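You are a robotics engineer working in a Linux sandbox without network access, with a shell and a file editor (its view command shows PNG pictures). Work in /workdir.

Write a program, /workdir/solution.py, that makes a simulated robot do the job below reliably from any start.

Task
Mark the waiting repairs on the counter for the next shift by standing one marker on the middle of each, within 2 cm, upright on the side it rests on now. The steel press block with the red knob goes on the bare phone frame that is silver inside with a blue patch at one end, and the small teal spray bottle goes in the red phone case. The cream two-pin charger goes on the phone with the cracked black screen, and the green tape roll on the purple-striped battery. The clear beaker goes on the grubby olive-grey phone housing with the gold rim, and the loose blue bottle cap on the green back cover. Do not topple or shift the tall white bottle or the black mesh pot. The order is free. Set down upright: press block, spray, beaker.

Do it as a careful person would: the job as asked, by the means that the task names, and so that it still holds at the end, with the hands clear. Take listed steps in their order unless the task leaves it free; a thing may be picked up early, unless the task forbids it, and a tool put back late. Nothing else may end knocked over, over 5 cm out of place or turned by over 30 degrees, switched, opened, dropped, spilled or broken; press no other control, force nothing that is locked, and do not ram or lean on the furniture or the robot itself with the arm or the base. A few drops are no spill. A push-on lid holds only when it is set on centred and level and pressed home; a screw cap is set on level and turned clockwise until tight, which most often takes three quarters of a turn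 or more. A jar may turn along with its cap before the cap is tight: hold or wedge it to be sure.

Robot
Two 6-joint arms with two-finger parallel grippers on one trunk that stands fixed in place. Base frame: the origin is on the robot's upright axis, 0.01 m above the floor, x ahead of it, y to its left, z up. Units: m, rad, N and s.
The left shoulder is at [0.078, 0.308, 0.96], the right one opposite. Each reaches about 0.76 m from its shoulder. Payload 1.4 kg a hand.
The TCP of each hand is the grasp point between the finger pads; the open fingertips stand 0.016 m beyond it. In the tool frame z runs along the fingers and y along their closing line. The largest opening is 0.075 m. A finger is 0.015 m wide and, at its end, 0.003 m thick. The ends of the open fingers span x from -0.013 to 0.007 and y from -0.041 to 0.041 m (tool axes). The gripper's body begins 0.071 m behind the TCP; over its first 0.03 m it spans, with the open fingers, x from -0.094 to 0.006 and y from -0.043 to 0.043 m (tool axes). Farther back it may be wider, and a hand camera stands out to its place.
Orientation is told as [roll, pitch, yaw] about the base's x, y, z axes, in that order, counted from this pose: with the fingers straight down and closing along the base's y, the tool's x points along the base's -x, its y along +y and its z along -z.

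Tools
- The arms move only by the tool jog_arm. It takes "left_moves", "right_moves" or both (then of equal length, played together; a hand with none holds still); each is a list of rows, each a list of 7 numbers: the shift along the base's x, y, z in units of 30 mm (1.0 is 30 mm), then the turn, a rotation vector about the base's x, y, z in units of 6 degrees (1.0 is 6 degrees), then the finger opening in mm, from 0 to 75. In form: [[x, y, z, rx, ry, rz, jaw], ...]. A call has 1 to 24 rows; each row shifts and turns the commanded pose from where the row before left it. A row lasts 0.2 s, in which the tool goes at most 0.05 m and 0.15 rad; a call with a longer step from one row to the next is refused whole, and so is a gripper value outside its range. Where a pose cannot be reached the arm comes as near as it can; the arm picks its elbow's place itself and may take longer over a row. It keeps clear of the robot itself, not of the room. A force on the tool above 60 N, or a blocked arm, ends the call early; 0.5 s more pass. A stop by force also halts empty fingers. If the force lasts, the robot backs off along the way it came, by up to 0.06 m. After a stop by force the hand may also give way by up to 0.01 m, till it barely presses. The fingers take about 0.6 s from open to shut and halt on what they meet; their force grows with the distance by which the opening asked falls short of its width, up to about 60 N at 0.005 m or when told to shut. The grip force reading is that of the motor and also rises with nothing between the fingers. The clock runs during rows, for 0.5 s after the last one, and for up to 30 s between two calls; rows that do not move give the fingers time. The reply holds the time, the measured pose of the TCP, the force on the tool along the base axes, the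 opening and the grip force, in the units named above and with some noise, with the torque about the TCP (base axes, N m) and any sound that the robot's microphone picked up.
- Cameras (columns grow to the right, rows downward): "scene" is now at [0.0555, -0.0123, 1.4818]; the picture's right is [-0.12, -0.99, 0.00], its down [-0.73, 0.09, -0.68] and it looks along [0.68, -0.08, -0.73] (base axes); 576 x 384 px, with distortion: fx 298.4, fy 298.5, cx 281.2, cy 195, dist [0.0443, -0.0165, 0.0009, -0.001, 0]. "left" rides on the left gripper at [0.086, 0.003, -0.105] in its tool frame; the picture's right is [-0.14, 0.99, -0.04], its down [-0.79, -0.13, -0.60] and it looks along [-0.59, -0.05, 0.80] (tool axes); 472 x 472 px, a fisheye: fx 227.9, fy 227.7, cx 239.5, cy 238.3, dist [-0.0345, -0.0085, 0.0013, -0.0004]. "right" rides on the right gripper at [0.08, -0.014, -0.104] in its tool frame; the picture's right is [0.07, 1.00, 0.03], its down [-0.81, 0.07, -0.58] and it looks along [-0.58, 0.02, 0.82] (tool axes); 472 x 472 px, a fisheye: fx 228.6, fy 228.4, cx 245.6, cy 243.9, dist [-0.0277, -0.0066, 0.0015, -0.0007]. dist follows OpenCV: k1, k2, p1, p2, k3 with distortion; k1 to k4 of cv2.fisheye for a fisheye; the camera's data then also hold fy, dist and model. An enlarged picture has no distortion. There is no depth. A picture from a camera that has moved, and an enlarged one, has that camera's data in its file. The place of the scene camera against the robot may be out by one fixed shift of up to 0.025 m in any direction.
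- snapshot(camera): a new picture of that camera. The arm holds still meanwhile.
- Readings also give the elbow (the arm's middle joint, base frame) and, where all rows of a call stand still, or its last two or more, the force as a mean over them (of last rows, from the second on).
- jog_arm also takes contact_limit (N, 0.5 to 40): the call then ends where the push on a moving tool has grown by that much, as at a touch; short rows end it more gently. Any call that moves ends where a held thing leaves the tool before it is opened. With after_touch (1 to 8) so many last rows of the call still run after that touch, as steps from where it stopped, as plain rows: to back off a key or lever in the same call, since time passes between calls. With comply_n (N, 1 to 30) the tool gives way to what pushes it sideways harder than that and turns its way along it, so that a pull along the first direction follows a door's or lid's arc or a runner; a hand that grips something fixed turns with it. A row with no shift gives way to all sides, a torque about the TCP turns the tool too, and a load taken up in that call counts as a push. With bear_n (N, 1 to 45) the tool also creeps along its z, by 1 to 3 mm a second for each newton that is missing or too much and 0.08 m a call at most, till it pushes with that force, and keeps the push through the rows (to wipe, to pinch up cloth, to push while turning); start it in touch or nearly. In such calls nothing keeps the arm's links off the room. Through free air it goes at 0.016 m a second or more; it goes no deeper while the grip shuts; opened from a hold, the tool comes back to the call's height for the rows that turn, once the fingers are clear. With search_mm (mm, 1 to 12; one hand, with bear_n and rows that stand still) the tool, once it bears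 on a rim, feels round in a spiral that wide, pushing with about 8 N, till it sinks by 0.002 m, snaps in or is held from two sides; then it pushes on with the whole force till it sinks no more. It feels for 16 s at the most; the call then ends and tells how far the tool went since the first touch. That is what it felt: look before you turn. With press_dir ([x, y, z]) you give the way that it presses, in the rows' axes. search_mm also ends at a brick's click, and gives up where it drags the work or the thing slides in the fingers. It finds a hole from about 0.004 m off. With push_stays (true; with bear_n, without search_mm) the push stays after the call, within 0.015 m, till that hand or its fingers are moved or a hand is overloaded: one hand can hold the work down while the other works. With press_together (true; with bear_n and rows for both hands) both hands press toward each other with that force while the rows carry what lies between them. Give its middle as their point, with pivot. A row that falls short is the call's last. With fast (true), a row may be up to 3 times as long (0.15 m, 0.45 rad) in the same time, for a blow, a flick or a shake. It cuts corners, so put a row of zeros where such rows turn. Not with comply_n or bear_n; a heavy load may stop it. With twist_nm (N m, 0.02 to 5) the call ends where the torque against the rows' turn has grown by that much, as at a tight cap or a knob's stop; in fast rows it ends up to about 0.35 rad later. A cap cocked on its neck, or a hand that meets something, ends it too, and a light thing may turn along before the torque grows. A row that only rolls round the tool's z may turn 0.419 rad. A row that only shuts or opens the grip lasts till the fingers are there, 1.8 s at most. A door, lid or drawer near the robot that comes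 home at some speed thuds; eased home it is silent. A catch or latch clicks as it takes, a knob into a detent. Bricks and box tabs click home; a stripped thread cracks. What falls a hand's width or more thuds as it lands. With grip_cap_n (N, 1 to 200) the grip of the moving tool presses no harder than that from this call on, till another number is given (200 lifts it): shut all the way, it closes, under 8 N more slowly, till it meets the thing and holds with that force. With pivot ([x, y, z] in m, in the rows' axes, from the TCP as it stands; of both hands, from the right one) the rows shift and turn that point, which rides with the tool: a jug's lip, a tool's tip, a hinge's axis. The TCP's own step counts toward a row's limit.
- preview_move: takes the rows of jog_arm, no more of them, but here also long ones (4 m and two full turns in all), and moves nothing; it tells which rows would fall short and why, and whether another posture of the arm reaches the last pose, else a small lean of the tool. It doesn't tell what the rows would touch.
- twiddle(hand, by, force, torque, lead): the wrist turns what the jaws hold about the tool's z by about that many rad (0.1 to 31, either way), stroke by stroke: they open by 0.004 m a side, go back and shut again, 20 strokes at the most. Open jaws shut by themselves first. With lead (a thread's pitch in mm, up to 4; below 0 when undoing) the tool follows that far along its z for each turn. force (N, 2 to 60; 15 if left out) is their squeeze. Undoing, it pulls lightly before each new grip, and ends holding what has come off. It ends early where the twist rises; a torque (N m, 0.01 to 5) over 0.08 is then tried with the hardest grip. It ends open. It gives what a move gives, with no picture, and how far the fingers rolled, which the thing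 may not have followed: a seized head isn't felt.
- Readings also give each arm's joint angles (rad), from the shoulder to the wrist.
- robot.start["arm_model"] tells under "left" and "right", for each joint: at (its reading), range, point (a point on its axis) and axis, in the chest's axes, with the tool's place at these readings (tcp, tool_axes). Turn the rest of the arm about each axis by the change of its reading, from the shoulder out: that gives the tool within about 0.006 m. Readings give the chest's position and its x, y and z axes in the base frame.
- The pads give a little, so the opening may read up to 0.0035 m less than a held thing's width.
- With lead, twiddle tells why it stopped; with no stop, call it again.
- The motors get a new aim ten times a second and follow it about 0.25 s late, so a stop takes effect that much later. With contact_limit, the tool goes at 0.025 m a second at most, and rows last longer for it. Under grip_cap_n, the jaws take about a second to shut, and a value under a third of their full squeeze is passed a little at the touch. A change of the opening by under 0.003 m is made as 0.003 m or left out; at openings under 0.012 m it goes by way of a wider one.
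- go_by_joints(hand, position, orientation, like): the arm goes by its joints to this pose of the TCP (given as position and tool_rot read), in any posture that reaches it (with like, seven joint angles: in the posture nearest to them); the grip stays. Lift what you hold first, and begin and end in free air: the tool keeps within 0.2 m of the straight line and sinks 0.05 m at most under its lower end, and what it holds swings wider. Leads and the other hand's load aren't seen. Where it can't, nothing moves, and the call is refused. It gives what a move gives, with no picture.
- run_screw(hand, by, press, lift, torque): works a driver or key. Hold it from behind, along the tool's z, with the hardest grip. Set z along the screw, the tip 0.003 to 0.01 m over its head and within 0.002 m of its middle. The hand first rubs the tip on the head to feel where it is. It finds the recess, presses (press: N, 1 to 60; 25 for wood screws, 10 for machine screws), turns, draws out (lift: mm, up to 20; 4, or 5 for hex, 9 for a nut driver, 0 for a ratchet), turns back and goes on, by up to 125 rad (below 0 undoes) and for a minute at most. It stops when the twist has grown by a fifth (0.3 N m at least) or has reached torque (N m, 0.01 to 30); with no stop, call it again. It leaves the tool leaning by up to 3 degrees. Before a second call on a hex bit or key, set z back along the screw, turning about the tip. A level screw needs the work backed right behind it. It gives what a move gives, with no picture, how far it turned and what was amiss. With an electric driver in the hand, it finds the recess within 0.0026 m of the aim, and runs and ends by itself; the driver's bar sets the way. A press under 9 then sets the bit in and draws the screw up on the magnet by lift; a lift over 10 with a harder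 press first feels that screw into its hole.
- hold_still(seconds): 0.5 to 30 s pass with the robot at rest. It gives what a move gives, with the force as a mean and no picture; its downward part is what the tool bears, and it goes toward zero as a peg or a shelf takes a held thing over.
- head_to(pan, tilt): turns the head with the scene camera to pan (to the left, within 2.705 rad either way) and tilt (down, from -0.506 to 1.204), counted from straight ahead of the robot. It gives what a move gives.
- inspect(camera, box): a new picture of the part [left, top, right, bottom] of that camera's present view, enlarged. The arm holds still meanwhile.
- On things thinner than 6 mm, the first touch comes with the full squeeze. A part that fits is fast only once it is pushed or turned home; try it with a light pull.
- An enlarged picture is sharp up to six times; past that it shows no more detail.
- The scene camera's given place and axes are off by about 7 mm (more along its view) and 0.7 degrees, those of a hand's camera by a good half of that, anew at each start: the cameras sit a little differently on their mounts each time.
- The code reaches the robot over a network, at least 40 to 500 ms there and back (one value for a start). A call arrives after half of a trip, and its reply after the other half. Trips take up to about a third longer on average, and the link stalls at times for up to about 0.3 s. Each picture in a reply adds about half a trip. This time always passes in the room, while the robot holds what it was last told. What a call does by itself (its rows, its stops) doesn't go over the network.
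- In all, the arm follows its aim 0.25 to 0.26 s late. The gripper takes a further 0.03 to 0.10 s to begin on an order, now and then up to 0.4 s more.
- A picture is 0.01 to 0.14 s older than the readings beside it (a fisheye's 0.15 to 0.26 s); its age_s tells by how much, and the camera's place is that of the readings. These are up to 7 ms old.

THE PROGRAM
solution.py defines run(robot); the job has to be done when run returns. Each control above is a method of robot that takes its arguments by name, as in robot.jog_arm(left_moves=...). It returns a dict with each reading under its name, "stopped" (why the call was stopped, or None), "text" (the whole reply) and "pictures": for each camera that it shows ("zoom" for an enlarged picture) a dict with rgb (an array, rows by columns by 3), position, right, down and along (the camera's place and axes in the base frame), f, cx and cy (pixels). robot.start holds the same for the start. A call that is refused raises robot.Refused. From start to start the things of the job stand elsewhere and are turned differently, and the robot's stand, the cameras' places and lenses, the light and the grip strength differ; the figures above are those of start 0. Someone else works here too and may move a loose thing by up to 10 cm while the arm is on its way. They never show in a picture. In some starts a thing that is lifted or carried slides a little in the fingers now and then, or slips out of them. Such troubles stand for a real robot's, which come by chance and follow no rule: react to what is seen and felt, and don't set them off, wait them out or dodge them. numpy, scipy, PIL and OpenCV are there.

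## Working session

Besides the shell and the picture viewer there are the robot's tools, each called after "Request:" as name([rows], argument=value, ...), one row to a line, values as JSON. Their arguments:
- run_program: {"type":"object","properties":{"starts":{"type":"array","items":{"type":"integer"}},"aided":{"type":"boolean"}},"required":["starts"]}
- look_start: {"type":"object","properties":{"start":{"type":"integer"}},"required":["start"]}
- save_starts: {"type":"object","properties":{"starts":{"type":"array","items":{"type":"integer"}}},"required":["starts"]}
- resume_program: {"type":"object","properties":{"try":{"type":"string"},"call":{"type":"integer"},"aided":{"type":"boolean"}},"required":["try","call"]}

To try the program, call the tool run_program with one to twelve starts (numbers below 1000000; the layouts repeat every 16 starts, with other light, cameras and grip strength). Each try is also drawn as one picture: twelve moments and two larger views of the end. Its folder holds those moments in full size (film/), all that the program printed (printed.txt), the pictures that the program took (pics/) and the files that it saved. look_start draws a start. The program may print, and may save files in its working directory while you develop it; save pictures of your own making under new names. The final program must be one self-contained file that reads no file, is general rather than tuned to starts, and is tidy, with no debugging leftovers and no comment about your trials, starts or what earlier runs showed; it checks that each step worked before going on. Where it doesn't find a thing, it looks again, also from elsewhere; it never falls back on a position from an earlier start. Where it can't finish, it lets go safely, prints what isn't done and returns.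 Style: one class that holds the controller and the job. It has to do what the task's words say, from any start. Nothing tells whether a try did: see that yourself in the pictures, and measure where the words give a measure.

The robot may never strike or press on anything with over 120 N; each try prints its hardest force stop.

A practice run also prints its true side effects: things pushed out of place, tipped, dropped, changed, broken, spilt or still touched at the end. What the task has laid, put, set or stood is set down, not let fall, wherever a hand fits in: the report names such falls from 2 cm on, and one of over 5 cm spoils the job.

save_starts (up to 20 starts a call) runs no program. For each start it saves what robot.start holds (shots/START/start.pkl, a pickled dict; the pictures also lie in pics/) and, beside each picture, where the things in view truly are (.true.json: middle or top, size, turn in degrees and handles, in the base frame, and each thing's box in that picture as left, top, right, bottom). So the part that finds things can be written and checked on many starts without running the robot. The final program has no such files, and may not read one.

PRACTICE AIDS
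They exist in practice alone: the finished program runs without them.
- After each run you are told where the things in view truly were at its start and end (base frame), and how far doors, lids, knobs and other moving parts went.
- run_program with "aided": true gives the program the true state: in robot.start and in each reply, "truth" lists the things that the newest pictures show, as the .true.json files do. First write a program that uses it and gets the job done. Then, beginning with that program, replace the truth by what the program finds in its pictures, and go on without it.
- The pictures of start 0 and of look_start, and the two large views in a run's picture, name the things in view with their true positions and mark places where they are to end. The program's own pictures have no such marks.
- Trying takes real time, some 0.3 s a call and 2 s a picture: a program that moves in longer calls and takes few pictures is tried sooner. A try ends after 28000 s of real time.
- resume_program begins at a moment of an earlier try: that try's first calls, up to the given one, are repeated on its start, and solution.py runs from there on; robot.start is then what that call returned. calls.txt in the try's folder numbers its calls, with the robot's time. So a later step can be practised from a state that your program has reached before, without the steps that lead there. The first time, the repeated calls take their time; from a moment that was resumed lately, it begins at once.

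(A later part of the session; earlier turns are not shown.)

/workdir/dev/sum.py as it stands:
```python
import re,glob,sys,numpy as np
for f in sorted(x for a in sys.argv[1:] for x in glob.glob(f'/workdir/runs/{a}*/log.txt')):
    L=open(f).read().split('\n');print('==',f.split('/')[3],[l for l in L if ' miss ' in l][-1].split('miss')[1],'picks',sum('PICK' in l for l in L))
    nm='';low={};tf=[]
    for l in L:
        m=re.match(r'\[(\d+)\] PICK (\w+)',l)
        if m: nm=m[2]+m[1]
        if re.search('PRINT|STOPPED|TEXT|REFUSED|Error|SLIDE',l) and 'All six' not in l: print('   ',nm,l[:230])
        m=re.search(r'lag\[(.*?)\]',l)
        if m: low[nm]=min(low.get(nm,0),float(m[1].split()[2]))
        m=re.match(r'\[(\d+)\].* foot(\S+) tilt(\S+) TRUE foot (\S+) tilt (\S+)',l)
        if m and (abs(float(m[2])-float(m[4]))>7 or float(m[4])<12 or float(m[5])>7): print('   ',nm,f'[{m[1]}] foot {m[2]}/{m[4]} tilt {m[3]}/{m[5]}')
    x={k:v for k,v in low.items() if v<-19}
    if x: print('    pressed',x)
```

Request:
run_program(starts=[64,67,71,74], aided=true)

```text
start 64: the program ran to its end; ended at 2440 s after 1089 calls; force stops 0; side effects: beaker tipped; red case was pushed out of place; dusty board was pushed out of place; glue was pushed out of place; tweezers was pushed out of place; beaker was dropped, not set down; picture: runs/016_start64/film.png
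truly, at the start (base frame, m): display press block middle [0.553, 0.067, 0.815], turned -86.0 degrees; blue phone frame middle [0.637, 0.111, 0.794], turned -3.0 degrees; water bottle cap middle [0.474, -0.28, 0.798], turned -132.0 degrees; phone back cover middle [0.47, -0.368, 0.793], turned -95.0 degrees; insulating tape middle [0.607, -0.419, 0.8], turned 8.0 degrees; purple-striped phone battery middle [0.652, -0.242, 0.793], turned -10.0 degrees; phone charger middle [0.389, -0.275, 0.802], turned -91.0 degrees; cracked phone middle [0.489, -0.055, 0.795], turned -80.0 degrees; screen cleaner spray middle [0.446, 0.016, 0.852], turned 116.0 degrees; phone case middle [0.63, -0.079, 0.795], turned 1.0 degrees; lab beaker middle [0.473, 0.09, 0.838], turned -23.0 degrees; old phone housing middle [0.462, 0.248, 0.794], turned -17.0 degrees; distilled water bottle middle [0.803, -0.157, 0.878], turned -151.0 degrees; pen pot middle [0.574, 0.345, 0.842], turned 15.0 degrees; spray button middle [0.446, 0.016, 0.925], slid to -0.0 (shut 0.0, open 0.005); phone back cover middle [0.494, -0.183, 0.805], turned 82.0 degrees
truly, at the end (base frame, m): display press block middle [0.623, 0.116, 0.821], turned -80.0 degrees; blue phone frame middle [0.628, 0.115, 0.794], turned -4.0 degrees; water bottle cap middle [0.471, -0.374, 0.804], turned -143.0 degrees; phone back cover middle [0.469, -0.375, 0.793], turned -95.0 degrees; insulating tape middle [0.654, -0.238, 0.805], turned 26.0 degrees; purple-striped phone battery middle [0.654, -0.236, 0.793], turned -11.0 degrees; phone charger middle [0.494, -0.097, 0.811], turned -155.0 degrees; cracked phone middle [0.5, -0.096, 0.795], turned -100.0 degrees; screen cleaner spray middle [0.736, -0.114, 0.853], turned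 91.0 degrees; phone case middle [0.737, -0.114, 0.795], turned -31.0 degrees; lab beaker middle [0.431, 0.231, 0.024], turned -14.0 degrees; old phone housing middle [0.462, 0.248, 0.794], turned -17.0 degrees; distilled water bottle middle [0.819, -0.162, 0.878], turned -145.0 degrees; pen pot middle [0.574, 0.345, 0.842], turned 15.0 degrees; square brass spacer middle [0.173, 0.634, 0.793], turned -15.0 degrees; charging board middle [0.158, 0.661, 0.791], turned -35.0 degrees
truly, parts that move: spray button slides from 0 (shut) to 5 (open) mm: -0 at the start, -0 to -0 on the way, -0 at the end; charger power button slides from 0 (shut) to 3 (open) mm: -0 at the start, -0 to -0 on the way, -0 at the end; drawer lock turns from 0 (shut) to 90 (open) degrees: -0 at the start, -0 to -0 on the way, -0 at the end; top drawer slides from 0 (shut) to 320 (open) mm: 0 at the start, 0 to 0 on the way, 0 at the end; pull-out work tray slides from 0 (shut) to 318 (open) mm: 0 at the start, 0 to 0 on the way, 0 at the end
tape: it slipped out of the fingers
cap: it slipped out of the fingers
spray: there is no free way to its place
spray: its repair is not where it was
spray: the hand camera's picture does not fit the map
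spray: the hand camera's picture does not fit the map
charger: it slipped out of the fingers
charger: it slipped out of the fingers
block: it slipped out of the fingers
block: its repair is not where it was
Not done: beaker on the housing

start 67: the program ran to its end; ended at 730 s after 416 calls; force stops 0; side effects: none; picture: runs/016_start67/film.png
truly, at the start (base frame, m): display press block middle [0.556, 0.13, 0.835], turned 160.0 degrees; blue phone frame middle [0.672, 0.13, 0.814], turned -7.0 degrees; water bottle cap middle [0.486, -0.243, 0.818], turned -149.0 degrees; phone back cover middle [0.472, -0.328, 0.813], turned -98.0 degrees; insulating tape middle [0.613, -0.323, 0.819], turned 114.0 degrees; purple-striped phone battery middle [0.65, -0.207, 0.812], turned 160.0 degrees; phone charger middle [0.386, -0.268, 0.822], turned -83.0 degrees; cracked phone middle [0.503, -0.028, 0.814], turned -103.0 degrees; screen cleaner spray middle [0.458, 0.065, 0.871], turned -55.0 degrees; phone case middle [0.647, -0.055, 0.815], turned -6.0 degrees; lab beaker middle [0.462, 0.159, 0.857], turned -87.0 degrees; old phone housing middle [0.533, 0.308, 0.813], turned 100.0 degrees; distilled water bottle middle [0.86, -0.142, 0.897], turned -90.0 degrees; pen pot middle [0.788, 0.321, 0.859], turned 116.0 degrees; phone back cover middle [0.504, -0.145, 0.824], turned 81.0 degrees; flat display box middle [0.508, -0.141, 0.815], turned -98.0 degrees
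truly, at the end (base frame, m): display press block middle [0.676, 0.132, 0.842], turned 140.0 degrees; blue phone frame middle [0.672, 0.13, 0.814], turned -7.0 degrees; water bottle cap middle [0.476, -0.327, 0.824], turned -142.0 degrees; phone back cover middle [0.472, -0.328, 0.813], turned -98.0 degrees; insulating tape middle [0.65, -0.21, 0.824], turned 133.0 degrees; purple-striped phone battery middle [0.651, -0.207, 0.812], turned 160.0 degrees; phone charger middle [0.508, -0.038, 0.83], turned 5.0 degrees; cracked phone middle [0.503, -0.039, 0.814], turned -109.0 degrees; screen cleaner spray middle [0.65, -0.056, 0.873], turned -70.0 degrees; phone case middle [0.647, -0.055, 0.815], turned -6.0 degrees; lab beaker middle [0.542, 0.312, 0.86], turned -24.0 degrees; old phone housing middle [0.533, 0.308, 0.813], turned 100.0 degrees; distilled water bottle middle [0.86, -0.142, 0.897], turned -90.0 degrees; pen pot middle [0.788, 0.321, 0.859], turned 116.0 degrees; crumpled clear wrapper middle [0.174, 0.725, 0.816], its own corners [[0.118, 0.781, 0.818], [0.152, 0.715, 0.836], [0.231, 0.669, 0.816], [0.196, 0.73, 0.837]], 80% lying open; display flex cable middle [0.279, 0.717, 0.811], turned -96.0 degrees
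truly, parts that move: spray button slides from 0 (shut) to 5 (open) mm: -0 at the start, -0 to -0 on the way, -0 at the end; charger power button slides from 0 (shut) to 3 (open) mm: -0 at the start, -0 to -0 on the way, -0 at the end; top drawer slides from 0 (shut) to 320 (open) mm: 0 at the start, 0 to 0 on the way, 0 at the end; drawer lock turns from 0 (shut) to 90 (open) degrees: -0 at the start, -0 to -0 on the way, -0 at the end; pull-out work tray slides from 0 (shut) to 318 (open) mm: 0 at the start, 0 to 0 on the way, 0 at the end
beaker: it slipped out of the fingers
tape: it slipped out of the fingers
cap: it slipped out of the fingers
charger: it slipped out of the fingers
block: it slipped out of the fingers
All six markers stand on their repairs.

start 71: the program ran to its end; ended at 967 s after 511 calls; force stops 0; side effects: none; picture: runs/016_start71/film.png
truly, at the start (base frame, m): display press block middle [0.538, 0.243, 0.825], turned 66.0 degrees; blue phone frame middle [0.638, 0.267, 0.804], turned 14.0 degrees; water bottle cap middle [0.536, -0.129, 0.808], turned -62.0 degrees; phone back cover middle [0.551, -0.215, 0.803], turned -80.0 degrees; insulating tape middle [0.7, -0.248, 0.809], turned 155.0 degrees; purple-striped phone battery middle [0.7, -0.06, 0.802], turned 19.0 degrees; phone charger middle [0.463, -0.134, 0.812], turned -93.0 degrees; cracked phone middle [0.518, 0.08, 0.804], turned -92.0 degrees; screen cleaner spray middle [0.479, 0.16, 0.861], turned -118.0 degrees; phone case middle [0.662, 0.082, 0.805], turned 5.0 degrees; lab beaker middle [0.435, 0.225, 0.847], turned 27.0 degrees; old phone housing middle [0.462, 0.465, 0.803], turned -36.0 degrees; distilled water bottle middle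 [0.805, 0.047, 0.887], turned -2.0 degrees; pen pot middle [0.699, 0.5, 0.848], turned -78.0 degrees; spray button middle [0.479, 0.16, 0.935], slid to -0.0 (shut 0.0, open 0.005); phone back cover middle [0.539, -0.034, 0.814], turned 92.0 degrees
truly, at the end (base frame, m): display press block middle [0.629, 0.268, 0.831], turned 77.0 degrees; blue phone frame middle [0.639, 0.268, 0.804], turned 13.0 degrees; water bottle cap middle [0.551, -0.214, 0.814], turned -46.0 degrees; phone back cover middle [0.551, -0.215, 0.803], turned -80.0 degrees; insulating tape middle [0.699, -0.059, 0.814], turned 179.0 degrees; purple-striped phone battery middle [0.7, -0.06, 0.802], turned 19.0 degrees; phone charger middle [0.524, 0.074, 0.82], turned -143.0 degrees; cracked phone middle [0.52, 0.071, 0.804], turned -97.0 degrees; screen cleaner spray middle [0.664, 0.081, 0.863], turned -117.0 degrees; phone case middle [0.662, 0.082, 0.805], turned 5.0 degrees; lab beaker middle [0.465, 0.465, 0.85], turned 57.0 degrees; old phone housing middle [0.463, 0.464, 0.803], turned -35.0 degrees; distilled water bottle middle [0.805, 0.047, 0.887], turned -2.0 degrees; pen pot middle [0.699, 0.5, 0.848], turned -78.0 degrees; dusting brush middle [0.467, 0.547, 0.713], turned -149.0 degrees; drawer key middle [0.484, -0.344, 0.801], turned 4.0 degrees
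truly, parts that move: spray button slides from 0 (shut) to 5 (open) mm: -0 at the start, -0 to -0 on the way, -0 at the end; drawer lock turns from 0 (shut) to 90 (open) degrees: -0 at the start, -0 to -0 on the way, -0 at the end; charger power button slides from 0 (shut) to 3 (open) mm: -0 at the start, -0 to -0 on the way, -0 at the end; top drawer slides from 0 (shut) to 320 (open) mm: 0 at the start, 0 to 0 on the way, 0 at the end; pull-out work tray slides from 0 (shut) to 318 (open) mm: 0 at the start, 0 to 0 on the way, 0 at the end
beaker: something has been moved
tape: it slipped out of the fingers
cap: it slipped out of the fingers
spray: its repair is not where it was
spray: its repair is not where it was
charger: it slipped out of the fingers
block: it slipped out of the fingers
All six markers stand on their repairs.

start 74: the program ran to its end; ended at 1485 s after 851 calls; force stops 0; side effects: spray tipped; spray was dropped, not set down; picture: runs/016_start74/film.png
truly, at the start (base frame, m): display press block middle [0.54, 0.224, 0.825], turned -111.0 degrees; blue phone frame middle [0.631, 0.214, 0.803], turned 7.0 degrees; water bottle cap middle [0.514, -0.173, 0.808], turned -72.0 degrees; phone back cover middle [0.525, -0.259, 0.803], turned -83.0 degrees; insulating tape middle [0.663, -0.29, 0.809], turned -80.0 degrees; purple-striped phone battery middle [0.676, -0.12, 0.802], turned 5.0 degrees; phone charger middle [0.443, -0.179, 0.812], turned -85.0 degrees; cracked phone middle [0.503, 0.035, 0.804], turned -90.0 degrees; screen cleaner spray middle [0.438, 0.135, 0.861], turned 30.0 degrees; phone case middle [0.644, 0.031, 0.805], turned 3.0 degrees; lab beaker middle [0.428, 0.272, 0.847], turned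 -160.0 degrees; old phone housing middle [0.439, 0.42, 0.803], turned -73.0 degrees; distilled water bottle middle [0.811, -0.005, 0.887], turned -61.0 degrees; pen pot middle [0.612, 0.365, 0.85], turned -177.0 degrees; spray button middle [0.438, 0.135, 0.935], slid to -0.0 (shut 0.0, open 0.005); phone back cover middle [0.516, -0.08, 0.814], turned 90.0 degrees
truly, at the end (base frame, m): display press block middle [0.549, 0.224, 0.825], turned -116.0 degrees; blue phone frame middle [0.631, 0.214, 0.803], turned 7.0 degrees; water bottle cap middle [0.533, -0.258, 0.814], turned -58.0 degrees; phone back cover middle [0.527, -0.259, 0.803], turned -83.0 degrees; insulating tape middle [0.679, -0.12, 0.814], turned -47.0 degrees; purple-striped phone battery middle [0.678, -0.119, 0.802], turned 5.0 degrees; phone charger middle [0.509, 0.036, 0.82], turned -147.0 degrees; cracked phone middle [0.503, 0.035, 0.804], turned -89.0 degrees; screen cleaner spray middle [0.429, 0.194, 0.819], turned -74.0 degrees; phone case middle [0.644, 0.031, 0.805], turned 3.0 degrees; lab beaker middle [0.446, 0.423, 0.85], turned -128.0 degrees; old phone housing middle [0.439, 0.42, 0.803], turned -73.0 degrees; distilled water bottle middle [0.811, -0.005, 0.887], turned -61.0 degrees; pen pot middle [0.612, 0.365, 0.85], turned -177.0 degrees; bubble wrap sheet middle [0.231, 0.771, 0.8], its own corners [[0.127, 0.831, 0.8], [0.134, 0.701, 0.8], [0.334, 0.711, 0.8], [0.327, 0.841, 0.8]], 100% lying open; drawer key middle [0.517, -0.393, 0.801], turned -15.0 degrees
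truly, parts that move: spray button slides from 0 (shut) to 5 (open) mm: -0 at the start, -0 to -0 on the way, -0 at the end; charger power button slides from 0 (shut) to 3 (open) mm: -0 at the start, -0 to -0 on the way, -0 at the end; drawer lock turns from 0 (shut) to 90 (open) degrees: -0 at the start, -0 to -0 on the way, -0 at the end; top drawer slides from 0 (shut) to 320 (open) mm: 0 at the start, 0 to 0 on the way, 0 at the end
tape: it slipped out of the fingers
cap: it slipped out of the fingers
spray: it slipped out of the fingers
charger: something has been moved
spray: something has been moved
charger: it slipped out of the fingers
spray: something has been moved
spray: something has been moved
block: its repair is not where it was
block: it slipped out of the fingers
block: something has been moved
block: something has been moved
spray: something has been moved
block: something has been moved
block: something has been moved
block: its repair is not where it was
Not done: spray on the case, block on the frame
```

```bash
cd /workdir; python dev/sum.py 016
```

```text
== 016_start64  beainf tap2 cap3 spr2 cha2 blo3 TRUE bea35 tap2 cap2 spr1 cha6 blo5 picks 16
    beaker15 [33] PRINT FAULT drop
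    beaker15 [37] PRINT FAULT shift [-17.2 -57.5   0. ]
    beaker15 [61]    TEXT heard: thud, thud
    tape83 [107] PRINT FAULT drop
    tape83 [109] PRINT tape: it slipped out of the fingers
    tape143 [161] PRINT FAULT shift [-58.8  11.8   0. ]
    cap212 [229] PRINT FAULT drop
    cap212 [231] PRINT cap: it slipped out of the fingers
    cap265 [282] PRINT FAULT shift [-42.6 -42.2   0. ]
    spray327 [349] foot 33.8/0 tilt 1.3/2
    spray327 [350] PRINT FAULT drop
    spray327 [353] foot 33.7/0 tilt 0.9/1
    spray327 [354] PRINT FAULT shift [-43.9 -40.9   0. ]
    spray327 [355] foot 37.4/3 tilt 0.9/1
    spray327 [357] foot 36.4/2 tilt 1.3/2
    spray327 [359] foot 34.6/0 tilt 1.0/2
    spray327 [361] foot 34.5/0 tilt 0.9/1
    spray327 [361] PRINT spray: there is no free way to its place
    spray327 [363]   SLIDE 19.5
    spray327 [363] foot 16.1/0 tilt 1.0/1
    spray327 [365]   SLIDE 21.0
    spray327 [365] foot -4.0/2 tilt 0.5/1
    spray327 [372] foot 18.7/26 tilt 1.7/2
    spray418 [438] PRINT FAULT shift [ 37.8 -46.6   0. ]
    spray418 [439] PRINT spray: its repair is not where it was
    spray482 [512] PRINT spray: the hand camera's picture does not fit the map
    spray482 [516] foot 13.9/11 tilt 4.1/3
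    spray568 [600] PRINT spray: the hand camera's picture does not fit the map
    spray568 [604] foot 14.2/11 tilt 2.9/2
    spray568 [611] foot 16.0/11 tilt 3.1/2
    charger735 [751] PRINT FAULT drop
    charger735 [753] PRINT charger: it slipped out of the fingers
    charger787 [804] PRINT FAULT shift [ 33.3 -49.9   0. ]
    charger787 [805] foot 38.7/34 tilt 0.5/18
    charger787 [806] STOPPED stopped in row 6 (right hand): the held thing left the tool; the commanded pose is now the measured one
    charger787 [806]    TEXT stopped in row 6 (right hand): the held thing left the tool; the commanded pose is now the measured one
    charger787 [806] PRINT charger: it slipped out of the fingers
    block907 [928] PRINT FAULT drop
    block907 [930] PRINT block: it slipped out of the fingers
    block964 [983] PRINT FAULT shift [-59.7  -6.3   0. ]
    block964 [984] PRINT block: its repair is not where it was
    block1028 [1089] PRINT Not done: beaker on the housing
== 016_start67  bea9 tap3 cap4 spr1 cha0 blo7 TRUE bea10 tap3 cap4 spr3 cha5 blo4 picks 11
    beaker15 [32] PRINT FAULT drop
    beaker15 [34] PRINT beaker: it slipped out of the fingers
    beaker44 [58] PRINT FAULT shift [-21.7  55.9   0. ]
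    tape82 [103] PRINT FAULT drop
    tape82 [105] PRINT tape: it slipped out of the fingers
    tape115 [132] PRINT FAULT shift [37.5 46.8  0. ]
    cap154 [172] PRINT FAULT drop
    cap154 [174] PRINT cap: it slipped out of the fingers
    cap184 [197] PRINT FAULT shift [ 54.9 -24.1   0. ]
    spray217 [237] PRINT FAULT drop
    spray217 [240] foot 39.2/0 tilt 0.9/0
    spray217 [241] PRINT FAULT shift [11.1 59.   0. ]
    spray217 [242]   SLIDE 21.0
    spray217 [242] foot 18.7/0 tilt 1.5/1
    spray217 [245]   SLIDE 21.0
    spray217 [245] foot 11.6/10 tilt 0.8/1
    charger271 [288]   SLIDE 19.5
    charger271 [289] PRINT FAULT drop
    charger271 [291] PRINT charger: it slipped out of the fingers
    charger301 [315] PRINT FAULT shift [ 13.1 -58.5   0. ]
    block343 [363] PRINT FAULT drop
    block343 [365] PRINT block: it slipped out of the fingers
    block375 [393] PRINT FAULT shift [-43.8  41.    0. ]
== 016_start71  bea5 tap2 cap2 spr2 cha10 blo7 TRUE bea2 tap1 cap1 spr2 cha5 blo10 picks 13
    beaker15 [26] PRINT beaker: something has been moved
    beaker35 [51] PRINT FAULT drop
    beaker35 [54]   SLIDE 27.0
    beaker35 [54] foot 2.9/0 tilt 0.6/0
    beaker35 [55] PRINT FAULT shift [ 29.5 -52.2   0. ]
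    tape81 [109] PRINT FAULT drop
    tape81 [111] PRINT tape: it slipped out of the fingers
    tape121 [143] PRINT FAULT shift [-51.3  31.2   0. ]
    cap170 [189] PRINT FAULT drop
    cap170 [191] PRINT cap: it slipped out of the fingers
    cap201 [222] PRINT FAULT shift [-43.   41.9   0. ]
    spray242 [261] PRINT FAULT drop
    spray242 [264] foot 40.6/0 tilt 1.2/0
    spray242 [265] PRINT FAULT shift [-24.  55.   0.]
    spray242 [266] foot 41.1/0 tilt 1.5/2
    spray242 [266] PRINT spray: its repair is not where it was
    spray242 [268] foot 38.8/0 tilt 2.1/1
    spray242 [270] foot 39.9/0 tilt 3.0/0
    spray283 [303] PRINT FAULT shift [13.3 58.5  0. ]
    spray283 [304] PRINT spray: its repair is not where it was
    charger365 [382] PRINT FAULT drop
    charger365 [384] PRINT charger: it slipped out of the fingers
    charger394 [411] PRINT FAULT shift [44.5 40.3  0. ]
    block438 [455] PRINT FAULT drop
    block438 [457] PRINT block: it slipped out of the fingers
    block467 [489] PRINT FAULT shift [-40.7 -44.1   0. ]
    block467 [490] foot 27.0/26 tilt 0.1/10
    block467 [492] foot 29.6/29 tilt 0.3/10
    pressed {'spray242': -25.5, 'block467': -22.1}
== 016_start74  bea6 tap2 cap6 sprinf cha11 blo84 TRUE bea8 tap1 cap6 spr270 cha6 blo83 picks 19
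    beaker15 [33] PRINT FAULT drop
    beaker15 [36]   SLIDE 28.5
    beaker15 [36] foot 3.9/-1 tilt 1.1/2
    beaker15 [37] PRINT FAULT shift [-17.2 -57.5   0. ]
    tape58 [79] PRINT FAULT drop
    tape58 [81] PRINT tape: it slipped out of the fingers
    tape91 [113] PRINT FAULT shift [54.2 25.7  0. ]
    cap139 [160] PRINT FAULT drop
    cap139 [162] PRINT cap: it slipped out of the fingers
    cap172 [188] PRINT FAULT shift [49.4 34.1  0. ]
    spray209 [230] PRINT FAULT drop
    spray209 [232] PRINT spray: it slipped out of the fingers
    charger266 [277] PRINT charger: something has been moved
    spray306 [311] PRINT spray: something has been moved
    charger344 [366] PRINT FAULT drop
    charger344 [368] PRINT charger: it slipped out of the fingers
    spray398 [403] PRINT spray: something has been moved
    spray432 [437] PRINT spray: something has been moved
    charger470 [485] PRINT FAULT shift [-58.1 -15.    0. ]
    block535 [556] PRINT FAULT drop
    block535 [559]   SLIDE 21.0
    block535 [559] foot 11.9/3 tilt 0.8/6
    block535 [562] PRINT FAULT shift [-36.4 -47.7   0. ]
    block535 [563] foot 32.0/21 tilt 1.2/6
    block535 [563] PRINT block: its repair is not where it was
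    block535 [564] STOPPED stopped in row 7 (left hand): the held thing left the tool; the commanded pose is now the measured one
    block535 [564]    TEXT stopped in row 7 (left hand): the held thing left the tool; the commanded pose is now the measured one
    block535 [564] PRINT block: it slipped out of the fingers
    block598 [605] PRINT block: something has been moved
    block638 [645] PRINT block: something has been moved
    spray674 [679] PRINT spray: something has been moved
    block712 [719] PRINT block: something has been moved
    block752 [759] PRINT block: something has been moved
    block792 [807] PRINT FAULT shift [-18.8 -57.    0. ]
    block792 [808] PRINT block: its repair is not where it was
    block792 [851] PRINT Not done: spray on the case, block on the frame
```

```bash
cd /workdir && ls && wc -l src/*.py
```

```text
dev
pics
runs
shots
solution.py
src
start0
   73 src/10_head.py
  125 src/20_models.py
  376 src/30_vision.py
  173 src/40_arm.py
  210 src/50_plan.py
  356 src/60_job.py
 1313 total
```

```bash
cd /workdir && cat src/60_job.py
```

```text
# ---------------------------------------------------------------- the controller and the job

TRAVEL, CARRY, CREEP = (0.035, 0.12), (0.016, 0.08), (0.008, 0.05)
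DRAWN_IN, LOOKOUT, HELD_UP = (0.264, 0.05, 0), (0.33, 0.11, 0.45), (0.32, 0.12, 1.1)
FIRST_DOUBT = np.diag(np.array([0.02, 0.03, 0.03, 0.04, 0.04, 0.04, 0.012, 0.012, 0.012]) ** 2)
TOLERANCE, GOOD_ENOUGH = 0.02, 0.014
MOST_TRIES = 6


class RepairMarker:
    """Drives the robot through the job. A step that does not work out raises a RuntimeError."""

    def __init__(self, robot):
        self.robot = robot
        self.world = Record(things={}, unseen=set(MODELS), level=0.8, scaled=False, clutter=None)
        self.arms = []
        for hand in SIDES:
            pos, rot = robot.start[f"{hand}_position"], tool_axes(robot.start[f"{hand}_tool_rot"])
            camera = view_of(robot.start["pictures"][hand])
            joints = read_joints(robot.start, hand)
            self.arms.append(Record(hand=hand, lens=(camera.pos - pos) @ rot, lens_axes=camera.axes @ rot,
                                    error=np.zeros(9), doubt=FIRST_DOUBT, learnt_at=joints,
                                    aim=joints, sag=0, jaw=OPEN, opening=OPEN, load=None))
        self.note(robot.start)

    # ------------------------------------------------------------ moving

    def note(self, reply):
        for arm in self.arms:
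            arm.joints, arm.width = read_joints(reply, arm.hand), reply[f"{arm.hand}_gripper_width"]

    def check(self, arm, reply):
        """Takes in the readings after a move, which must have run to its end and kept its load."""
        self.note(reply)
        if reply["stopped"]:
            arm.aim = arm.joints
        if arm.load and arm.width < 0.7 * GRIPS[arm.load.name].width - 0.003:
            self.unload(arm)
            raise RuntimeError("it slipped out of the fingers")
        if reply["stopped"]:
            raise RuntimeError(reply["stopped"])

    def swing_to(self, arm, joints):
        """Goes through free air by the robot's own joint motion."""
        pos, rot = forward(arm.hand, joints[None])
        orientation = Rotation.from_matrix(rot[0] @ FINGERS_DOWN).as_euler("xyz")
        reply = self.robot.go_by_joints(hand=arm.hand, position=pos[0].tolist(), orientation=orientation.tolist())
        arm.aim = joints
        self.check(arm, reply)

    def follow(self, arm, path, pace, rest=2, **options):
        """Leads the arm's aim through rows of joint angles, then rests for some rows."""
        path = np.vstack([arm.aim, path])
        shifts, turns = steps_along(arm.hand, path, pace)
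        rows = np.vstack([np.c_[shifts / 0.03, np.degrees(turns) / 6], np.zeros((rest, 6))])
        rows = np.c_[rows, np.full(len(rows), 1000 * arm.jaw)].tolist()
        arm.aim = path[-1]
        for first in range(0, len(rows), 24):
            self.check(arm, self.robot.jog_arm(**{f"{arm.hand}_moves": rows[first:first + 24]}, **options))

    def move(self, arm, places, rot, pace):
        """Moves the tool through true places on the map."""
        places = np.reshape(places, (-1, 3))
        self.follow(arm, arm.sag + joints_for(arm, places, np.broadcast_to(rot, (len(places), 3, 3))), pace)

    def settle(self, arm, pos, rot, within=0.0015):
        """Aims beyond a true pose until friction and sag no longer keep the tool from it."""
        places, rots = on_map(arm, joints_for(arm, pos[None], rot[None]))
        for _ in range(6):
            gap = places[0] - pose_of(arm)[0]
            if pressing(arm) or np.linalg.norm(gap * [1, 1, 0.7]) < within:
                break
            beyond = gap[2] * (0.6 if gap[2] > 0 else -0.3) * UP
            self.follow(arm, arm.aim + joints_for(arm, places + beyond, rots) - arm.joints, CREEP)
        return np.linalg.norm(pos - pose_of(arm)[0])

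    def set_jaw(self, arm, opening, **options):
        arm.jaw = opening
        self.follow(arm, arm.aim, CREEP, **options)

    def park(self, arm):
        self.swing_to(arm, posture(1.14 * SIDES[arm.hand], *DRAWN_IN))

    # ------------------------------------------------------------ looking

    def hand_view(self, arm, hidden):
        """A hand camera's picture in tool axes, without the parts that the hidden solids cover."""
        picture = self.robot.snapshot(camera=arm.hand)["pictures"][arm.hand]
        view = changed(view_of(picture), pos=arm.lens, axes=arm.lens_axes)
        rows, columns = np.indices(view.rgb.shape[:2])
        inside = np.hypot(columns - view.centre[0], rows - view.centre[1]) < 228
        return read_colours(view, inside & (cover_mask(view, hidden) < 0.5))

    def head_view(self):
        scene = view_of(self.robot.start["pictures"]["scene"])
        tiles = []
        for corner in grid((-0.87, -0.3, 0.27), (-0.42, -0.04)):
            box = np.clip(scene.centre + scene.focal * [corner, corner + (0.6, 0.4)], 0, scene.rgb.shape[1::-1])
            reply = self.robot.inspect(camera="scene", box=box.round().astype(int).ravel().tolist())
            tiles.append(view_of(reply["pictures"]["zoom"]))
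        return mosaic(tiles)

    def find_fingers(self, arm):
        """Holds the hand up against the wall to measure where its camera sits behind the fingers."""
        self.swing_to(arm, posture(0.1 * SIDES[arm.hand], *HELD_UP))
        self.set_jaw(arm, OPEN)
        motion, support = align(self.hand_view(arm, []), finger_outline(arm.width), np.zeros(3),
                                [0.004] * 3 + [0] * 4, (14, 10, 6, 4, 3, 3))
        if support["fingers"] > 0.5:
            arm.lens = arm.lens - motion[:3]
        self.park(arm)

    def find_unseen(self, view):
        for name in [name for name in MODELS if name in self.world.unseen]:
            thing = detect(view, name, self.world)
            if thing:
                self.world.things[name] = thing
                self.world.unseen.remove(name)

    def survey(self):
        """Maps the counter with the head camera; what that does not show is sought with the hands' cameras."""
        world, view = self.world, self.head_view()
        world.unseen = set(MODELS)
        self.find_unseen(view)
        scales = [t.scale for t in world.things.values() if t.name in JOBS.values()]
        if not scales:
            raise RuntimeError("no repair is in view")
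        if not world.scaled:
            scale, world.scaled = np.median(scales), True
            world.level = view.pos[2] + (world.level - view.pos[2]) / scale
            for thing in world.things.values():
                thing.pos, thing.scale = view.pos + (thing.pos - view.pos) / scale, thing.scale / scale
        world.clutter = clutter_of(view, world.things.values())
        for swing, arm in ((swing, arm) for swing in (-0.3, 0.1, -0.7) for arm in self.arms):
            if world.unseen - set(LOOSE_FITS):
                self.worked(lambda: self.find_unseen(self.look_out(arm, swing * SIDES[arm.hand])))
                self.park(arm)

    def look_out(self, arm, swing):
        """Looks over the counter from high up, trusting little of what was learnt about the arm."""
        self.swing_to(arm, posture(swing, *LOOKOUT))
        self.set_jaw(arm, OPEN)
        arm.doubt, arm.learnt_at = FIRST_DOUBT, arm.joints
        arm.error = arm.error * np.repeat([0.5, 1], (6, 3))
        return self.look(arm)

    def look(self, arm, focus=None):
        """Learns from the hand camera where the arm truly is. Gives the picture, placed on the map."""
        strayed = min(1.0, np.linalg.norm(arm.joints - arm.learnt_at))
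        arm.doubt = arm.doubt + np.diag(np.repeat([0.004 + 0.02 * strayed, 0.0007 + 0.003 * strayed], (6, 3)) ** 2)
        view = self.hand_view(arm, gripper_solids(arm.width))
        if arm.load:
            self.check_load(arm, view)
        pos, rot = pose_of(arm)
        view = changed(view, pos=pos + rot @ arm.lens, axes=arm.lens_axes @ rot.T)
        slopes = error_slopes(arm, arm.error)
        freedom = np.sqrt(np.diag(slopes @ arm.doubt @ slopes.T))
        view, support = register(view, list(self.world.things.values()), pos, freedom, focus)
        if sum(share > 0.55 for share in support.values()) < 2:
            raise RuntimeError("the hand camera's picture does not fit the map")
        rot = view.axes.T @ arm.lens_axes
        learn_error(arm, (view.pos - rot @ arm.lens, rot))
        arm.learnt_at = arm.joints
        return changed(view, support=support)

    def check_load(self, arm, view):
        """Follows a marker that has slid in the fingers, and blanks it out of the picture."""
        down = -pose_of(arm)[1][2]
        arm.load = changed(arm.load, pos=arm.load.pos + slide_of(view, arm.load, down) * down)
        view.shown = view.shown * (1 - cover_mask(view, solids_of([arm.load]), 4))

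    def track(self, arm, view):
        """Puts things near the hand that have been moved right on the map. Tells whether any were."""
        moved = False
        for name, share in view.support.items():
            known = self.world.things[name]
            near = np.linalg.norm((known.pos - pose_of(arm)[0])[:2]) < 0.22
            if near and name not in LOOSE_FITS and share < (0.7 if name in FLATS else 0.35):
                thing = detect(view, name, self.world, near=True)
                if thing and thing.support > share + 0.2 and np.linalg.norm(thing.pos - known.pos) > 0.012:
                    self.world.things[name], moved = thing, True
        return moved

    def confirm(self, arm, name):
        """Looks whether a marker and its neighbours still stand where the map has them."""
        view = self.look(arm, name)
        if view.support.get(name, 1) < 0.25 or self.track(arm, view):
            raise RuntimeError("something has been moved")

    # ------------------------------------------------------------ handling one marker

    def aim_for(self, arm, name):
        """The grasp for a marker as the arm is now known, and the way up from it."""
        plan = best_plan(self.world, [arm], name)
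        if plan is None:
            raise RuntimeError(f"the {arm.hand} hand cannot bring it to its place")
        return plan.grasp, way_up(self.world, arm, plan.grasp.pos, plan.grasp.rot, plan.grasp.opening, name)

    def pick(self, arm, name):
        thing, grip = self.world.things[name], GRIPS[name]
        toward = thing.pos - shoulder(arm.hand)
        self.look_out(arm, np.arctan2(toward[1], toward[0]))
        grasp, way = self.aim_for(arm, name)
        self.move(arm, way[-1], grasp.rot, TRAVEL)
        self.confirm(arm, name)

        grasp, way = self.aim_for(arm, name)
        tips = way[:, 2] + (finger_points(0, 1)[:20] @ grasp.rot.T)[:, 2].min()
        above = min(np.searchsorted(tips, np.vstack(solids_of([thing]))[:, 2].max() + 0.018), len(way) - 1)
        arm.jaw = arm.opening = grasp.opening
        self.move(arm, way[above:][::-1], grasp.rot, CARRY)
        self.confirm(arm, name)
        self.move(arm, way[above - 1], grasp.rot, CREEP)
        self.settle(arm, way[above - 1], grasp.rot, 0.003)
        self.move(arm, way[:above - 1][::-1], grasp.rot, CREEP)
        self.confirm(arm, name)
        if self.settle(arm, grasp.pos, grasp.rot) > 0.007:
            raise RuntimeError("the fingers did not get round it")

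        self.set_jaw(arm, 0, rest=3, grip_cap_n=grip.force)
        if not max(0.001, 0.9 * grip.width - 0.004) < arm.width < 1.1 * grip.width + 0.005:
            raise RuntimeError("the fingers did not take hold of it")
        arm.load = held_as(self.world.things.pop(name), *pose_of(arm))
        arm.load.pos[1] = held_as(thing, grasp.pos, grasp.rot).pos[1]

    def carry(self, arm, spot):
        """Lifts the load or carries it one low stretch toward a spot. Over the spot, gives the pose that stands it there."""
        pos, rot = pose_of(arm)
        offset = middle_of(carried(arm.load, pos, rot)) - spot
        near = np.linalg.norm(offset[:2]) < 0.025
        setting = best_setting(self.world, arm, arm.load, spot, arm.opening, rot if near else None)
        route = best_route(self.world, arm, arm.load, (pos, rot), (setting.pos, setting.rot))
        if setting.cost >= IMPOSSIBLE or (route.cost >= IMPOSSIBLE and not near):
            raise RuntimeError("there is no free way to its place")
        if near and offset[2] > 0.008:
            return setting
        if route.pos[0, 2] - pos[2] > 0.011:
            self.move(arm, route.pos[0], route.rot[0], CREEP)
            arm.sag = 0.4 * (arm.aim - arm.joints)
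            self.settle(arm, route.pos[0], route.rot[0], 0.005)
        else:
            stretch = np.linalg.norm((route.pos - pos)[:, :2], axis=1) < 0.07
            self.move(arm, route.pos[stretch], route.rot[stretch], CARRY)
        return None

    def deliver(self, arm, target=None, spot=None):
        """Stands the load on the middle of a target, wherever that has got to, or on a fixed spot."""
        for _ in range(16):
            setting = self.carry(arm, seat_of(self.world.things[target]) if target else spot)
            if setting:
                self.move(arm, setting.pos + np.outer([0.02, 0.009], UP), setting.rot, CREEP)
                self.settle(arm, setting.pos + 0.009 * UP, setting.rot, 0.003)
                return self.set_down(arm, setting.pos[2])
            view = self.look(arm, target)
            if not self.track(arm, view) and view.support.get(target, 1) < 0.3:
                raise RuntimeError("its repair is not where it was")
        raise RuntimeError("it did not arrive over its place")

    def set_down(self, arm, height):
        """Lowers the load until the arm stops following, which should be at this tool height, and lets go."""
        pos, rot = pose_of(arm)
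        lead = arm.aim - joints_for(arm, pos[None], rot[None])
        least_lag = 0
        for depth in np.arange(0.003, pos[2] - height + 0.04, 0.003):
            self.follow(arm, lead + joints_for(arm, pos[None] - depth * UP, rot[None]), CREEP, rest=1)
            now = pose_of(arm)[0][2]
            lag = depth - (pos[2] - now)
            least_lag = min(least_lag + 0.0005, lag)
            if pressing(arm) or lag - least_lag > np.interp(now - height, [-0.002, 0.002, 0.012], [0.004, 0.0065, 0.018]):
                self.follow(arm, arm.joints, CREEP, rest=1)
                return self.let_go(arm)
        raise RuntimeError("nothing was felt under it")

    def unload(self, arm):
        """Puts the load back on the map, standing under the hand."""
        thing = carried(arm.load, *pose_of(arm))
        thing.rot = yawed(np.arctan2(thing.rot[1, 0], thing.rot[0, 0]))
        thing.pos[2] = floor_under(thing, self.world.things.values(), self.world.level)
        self.world.things[thing.name], arm.load, arm.sag = thing, None, 0

    def let_go(self, arm):
        if arm.load:
            self.unload(arm)
        self.set_jaw(arm, arm.opening)

    def withdraw(self, arm, name):
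        """Opens the hand, rises clear of the things and parks."""
        if arm.jaw == 0:
            self.let_go(arm)
        pos, rot = pose_of(arm)
        self.move(arm, way_up(self.world, arm, pos, rot, arm.jaw, name), rot, CARRY)
        self.follow(arm, posture(arm.aim[0], *DRAWN_IN), TRAVEL, rest=0)
        self.park(arm)

    # ------------------------------------------------------------ the job

    def worked(self, step, subject="robot"):
        try:
            step()
            return True
        except (RuntimeError, self.robot.Refused) as trouble:
            print(f"{subject}: {trouble}")
            return False

    def bring(self, arm, name):
        """One try at standing a marker on its repair. Whatever happens, the hand ends empty and parked."""
        home = middle_of(self.world.things[name])
        if self.worked(lambda: self.pick(arm, name), name):
            self.worked(lambda: self.deliver(arm, JOBS[name]), name)
        if arm.load:
            self.worked(lambda: self.deliver(arm, spot=home), name)
        if arm.load:
            hang = -(pose_of(arm)[1] @ arm.load.pos)[2]
            self.worked(lambda: self.set_down(arm, self.world.level + hang), name)
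        if not any(self.worked(lambda: self.withdraw(arm, name), name) for _ in range(3)):
            raise RuntimeError(f"the {arm.hand} hand cannot get clear")

    def miss(self, name):
        """How far a marker was last seen from the middle of its repair."""
        if {name, JOBS[name]} & self.world.unseen:
            return np.inf
        return np.linalg.norm((middle_of(self.world.things[name]) - self.world.things[JOBS[name]].pos)[:2])

    def next_plan(self, names):
        """The first easy move of a marker that is not in its place yet, else the easiest."""
        plans = []
        for name in names:
            plan = best_plan(self.world, self.arms, name) if GOOD_ENOUGH < self.miss(name) < np.inf else None
            if plan and plan.cost < 10:
                return plan
            plans += [plan] if plan else []
        return min(plans, key=lambda p: p.cost, default=None)

    def mark_repairs(self):
        for arm in self.arms:
            self.find_fingers(arm)
        self.robot.head_to(pan=0.05, tilt=0.92)
        tries = dict.fromkeys(JOBS, 0)
        while True:
            self.survey()
            plan = self.next_plan([name for name in JOBS if tries[name] < MOST_TRIES])
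            if plan is None:
                return
            tries[plan.name] += 1
            self.bring(plan.arm, plan.name)

    def work(self):
        self.worked(self.mark_repairs)
        left = [f"{name} on the {JOBS[name]}" for name in JOBS if self.miss(name) > TOLERANCE]
        print("Not done: " + ", ".join(left) if left else "All six markers stand on their repairs.")


def run(robot):
    RepairMarker(robot).work()
```

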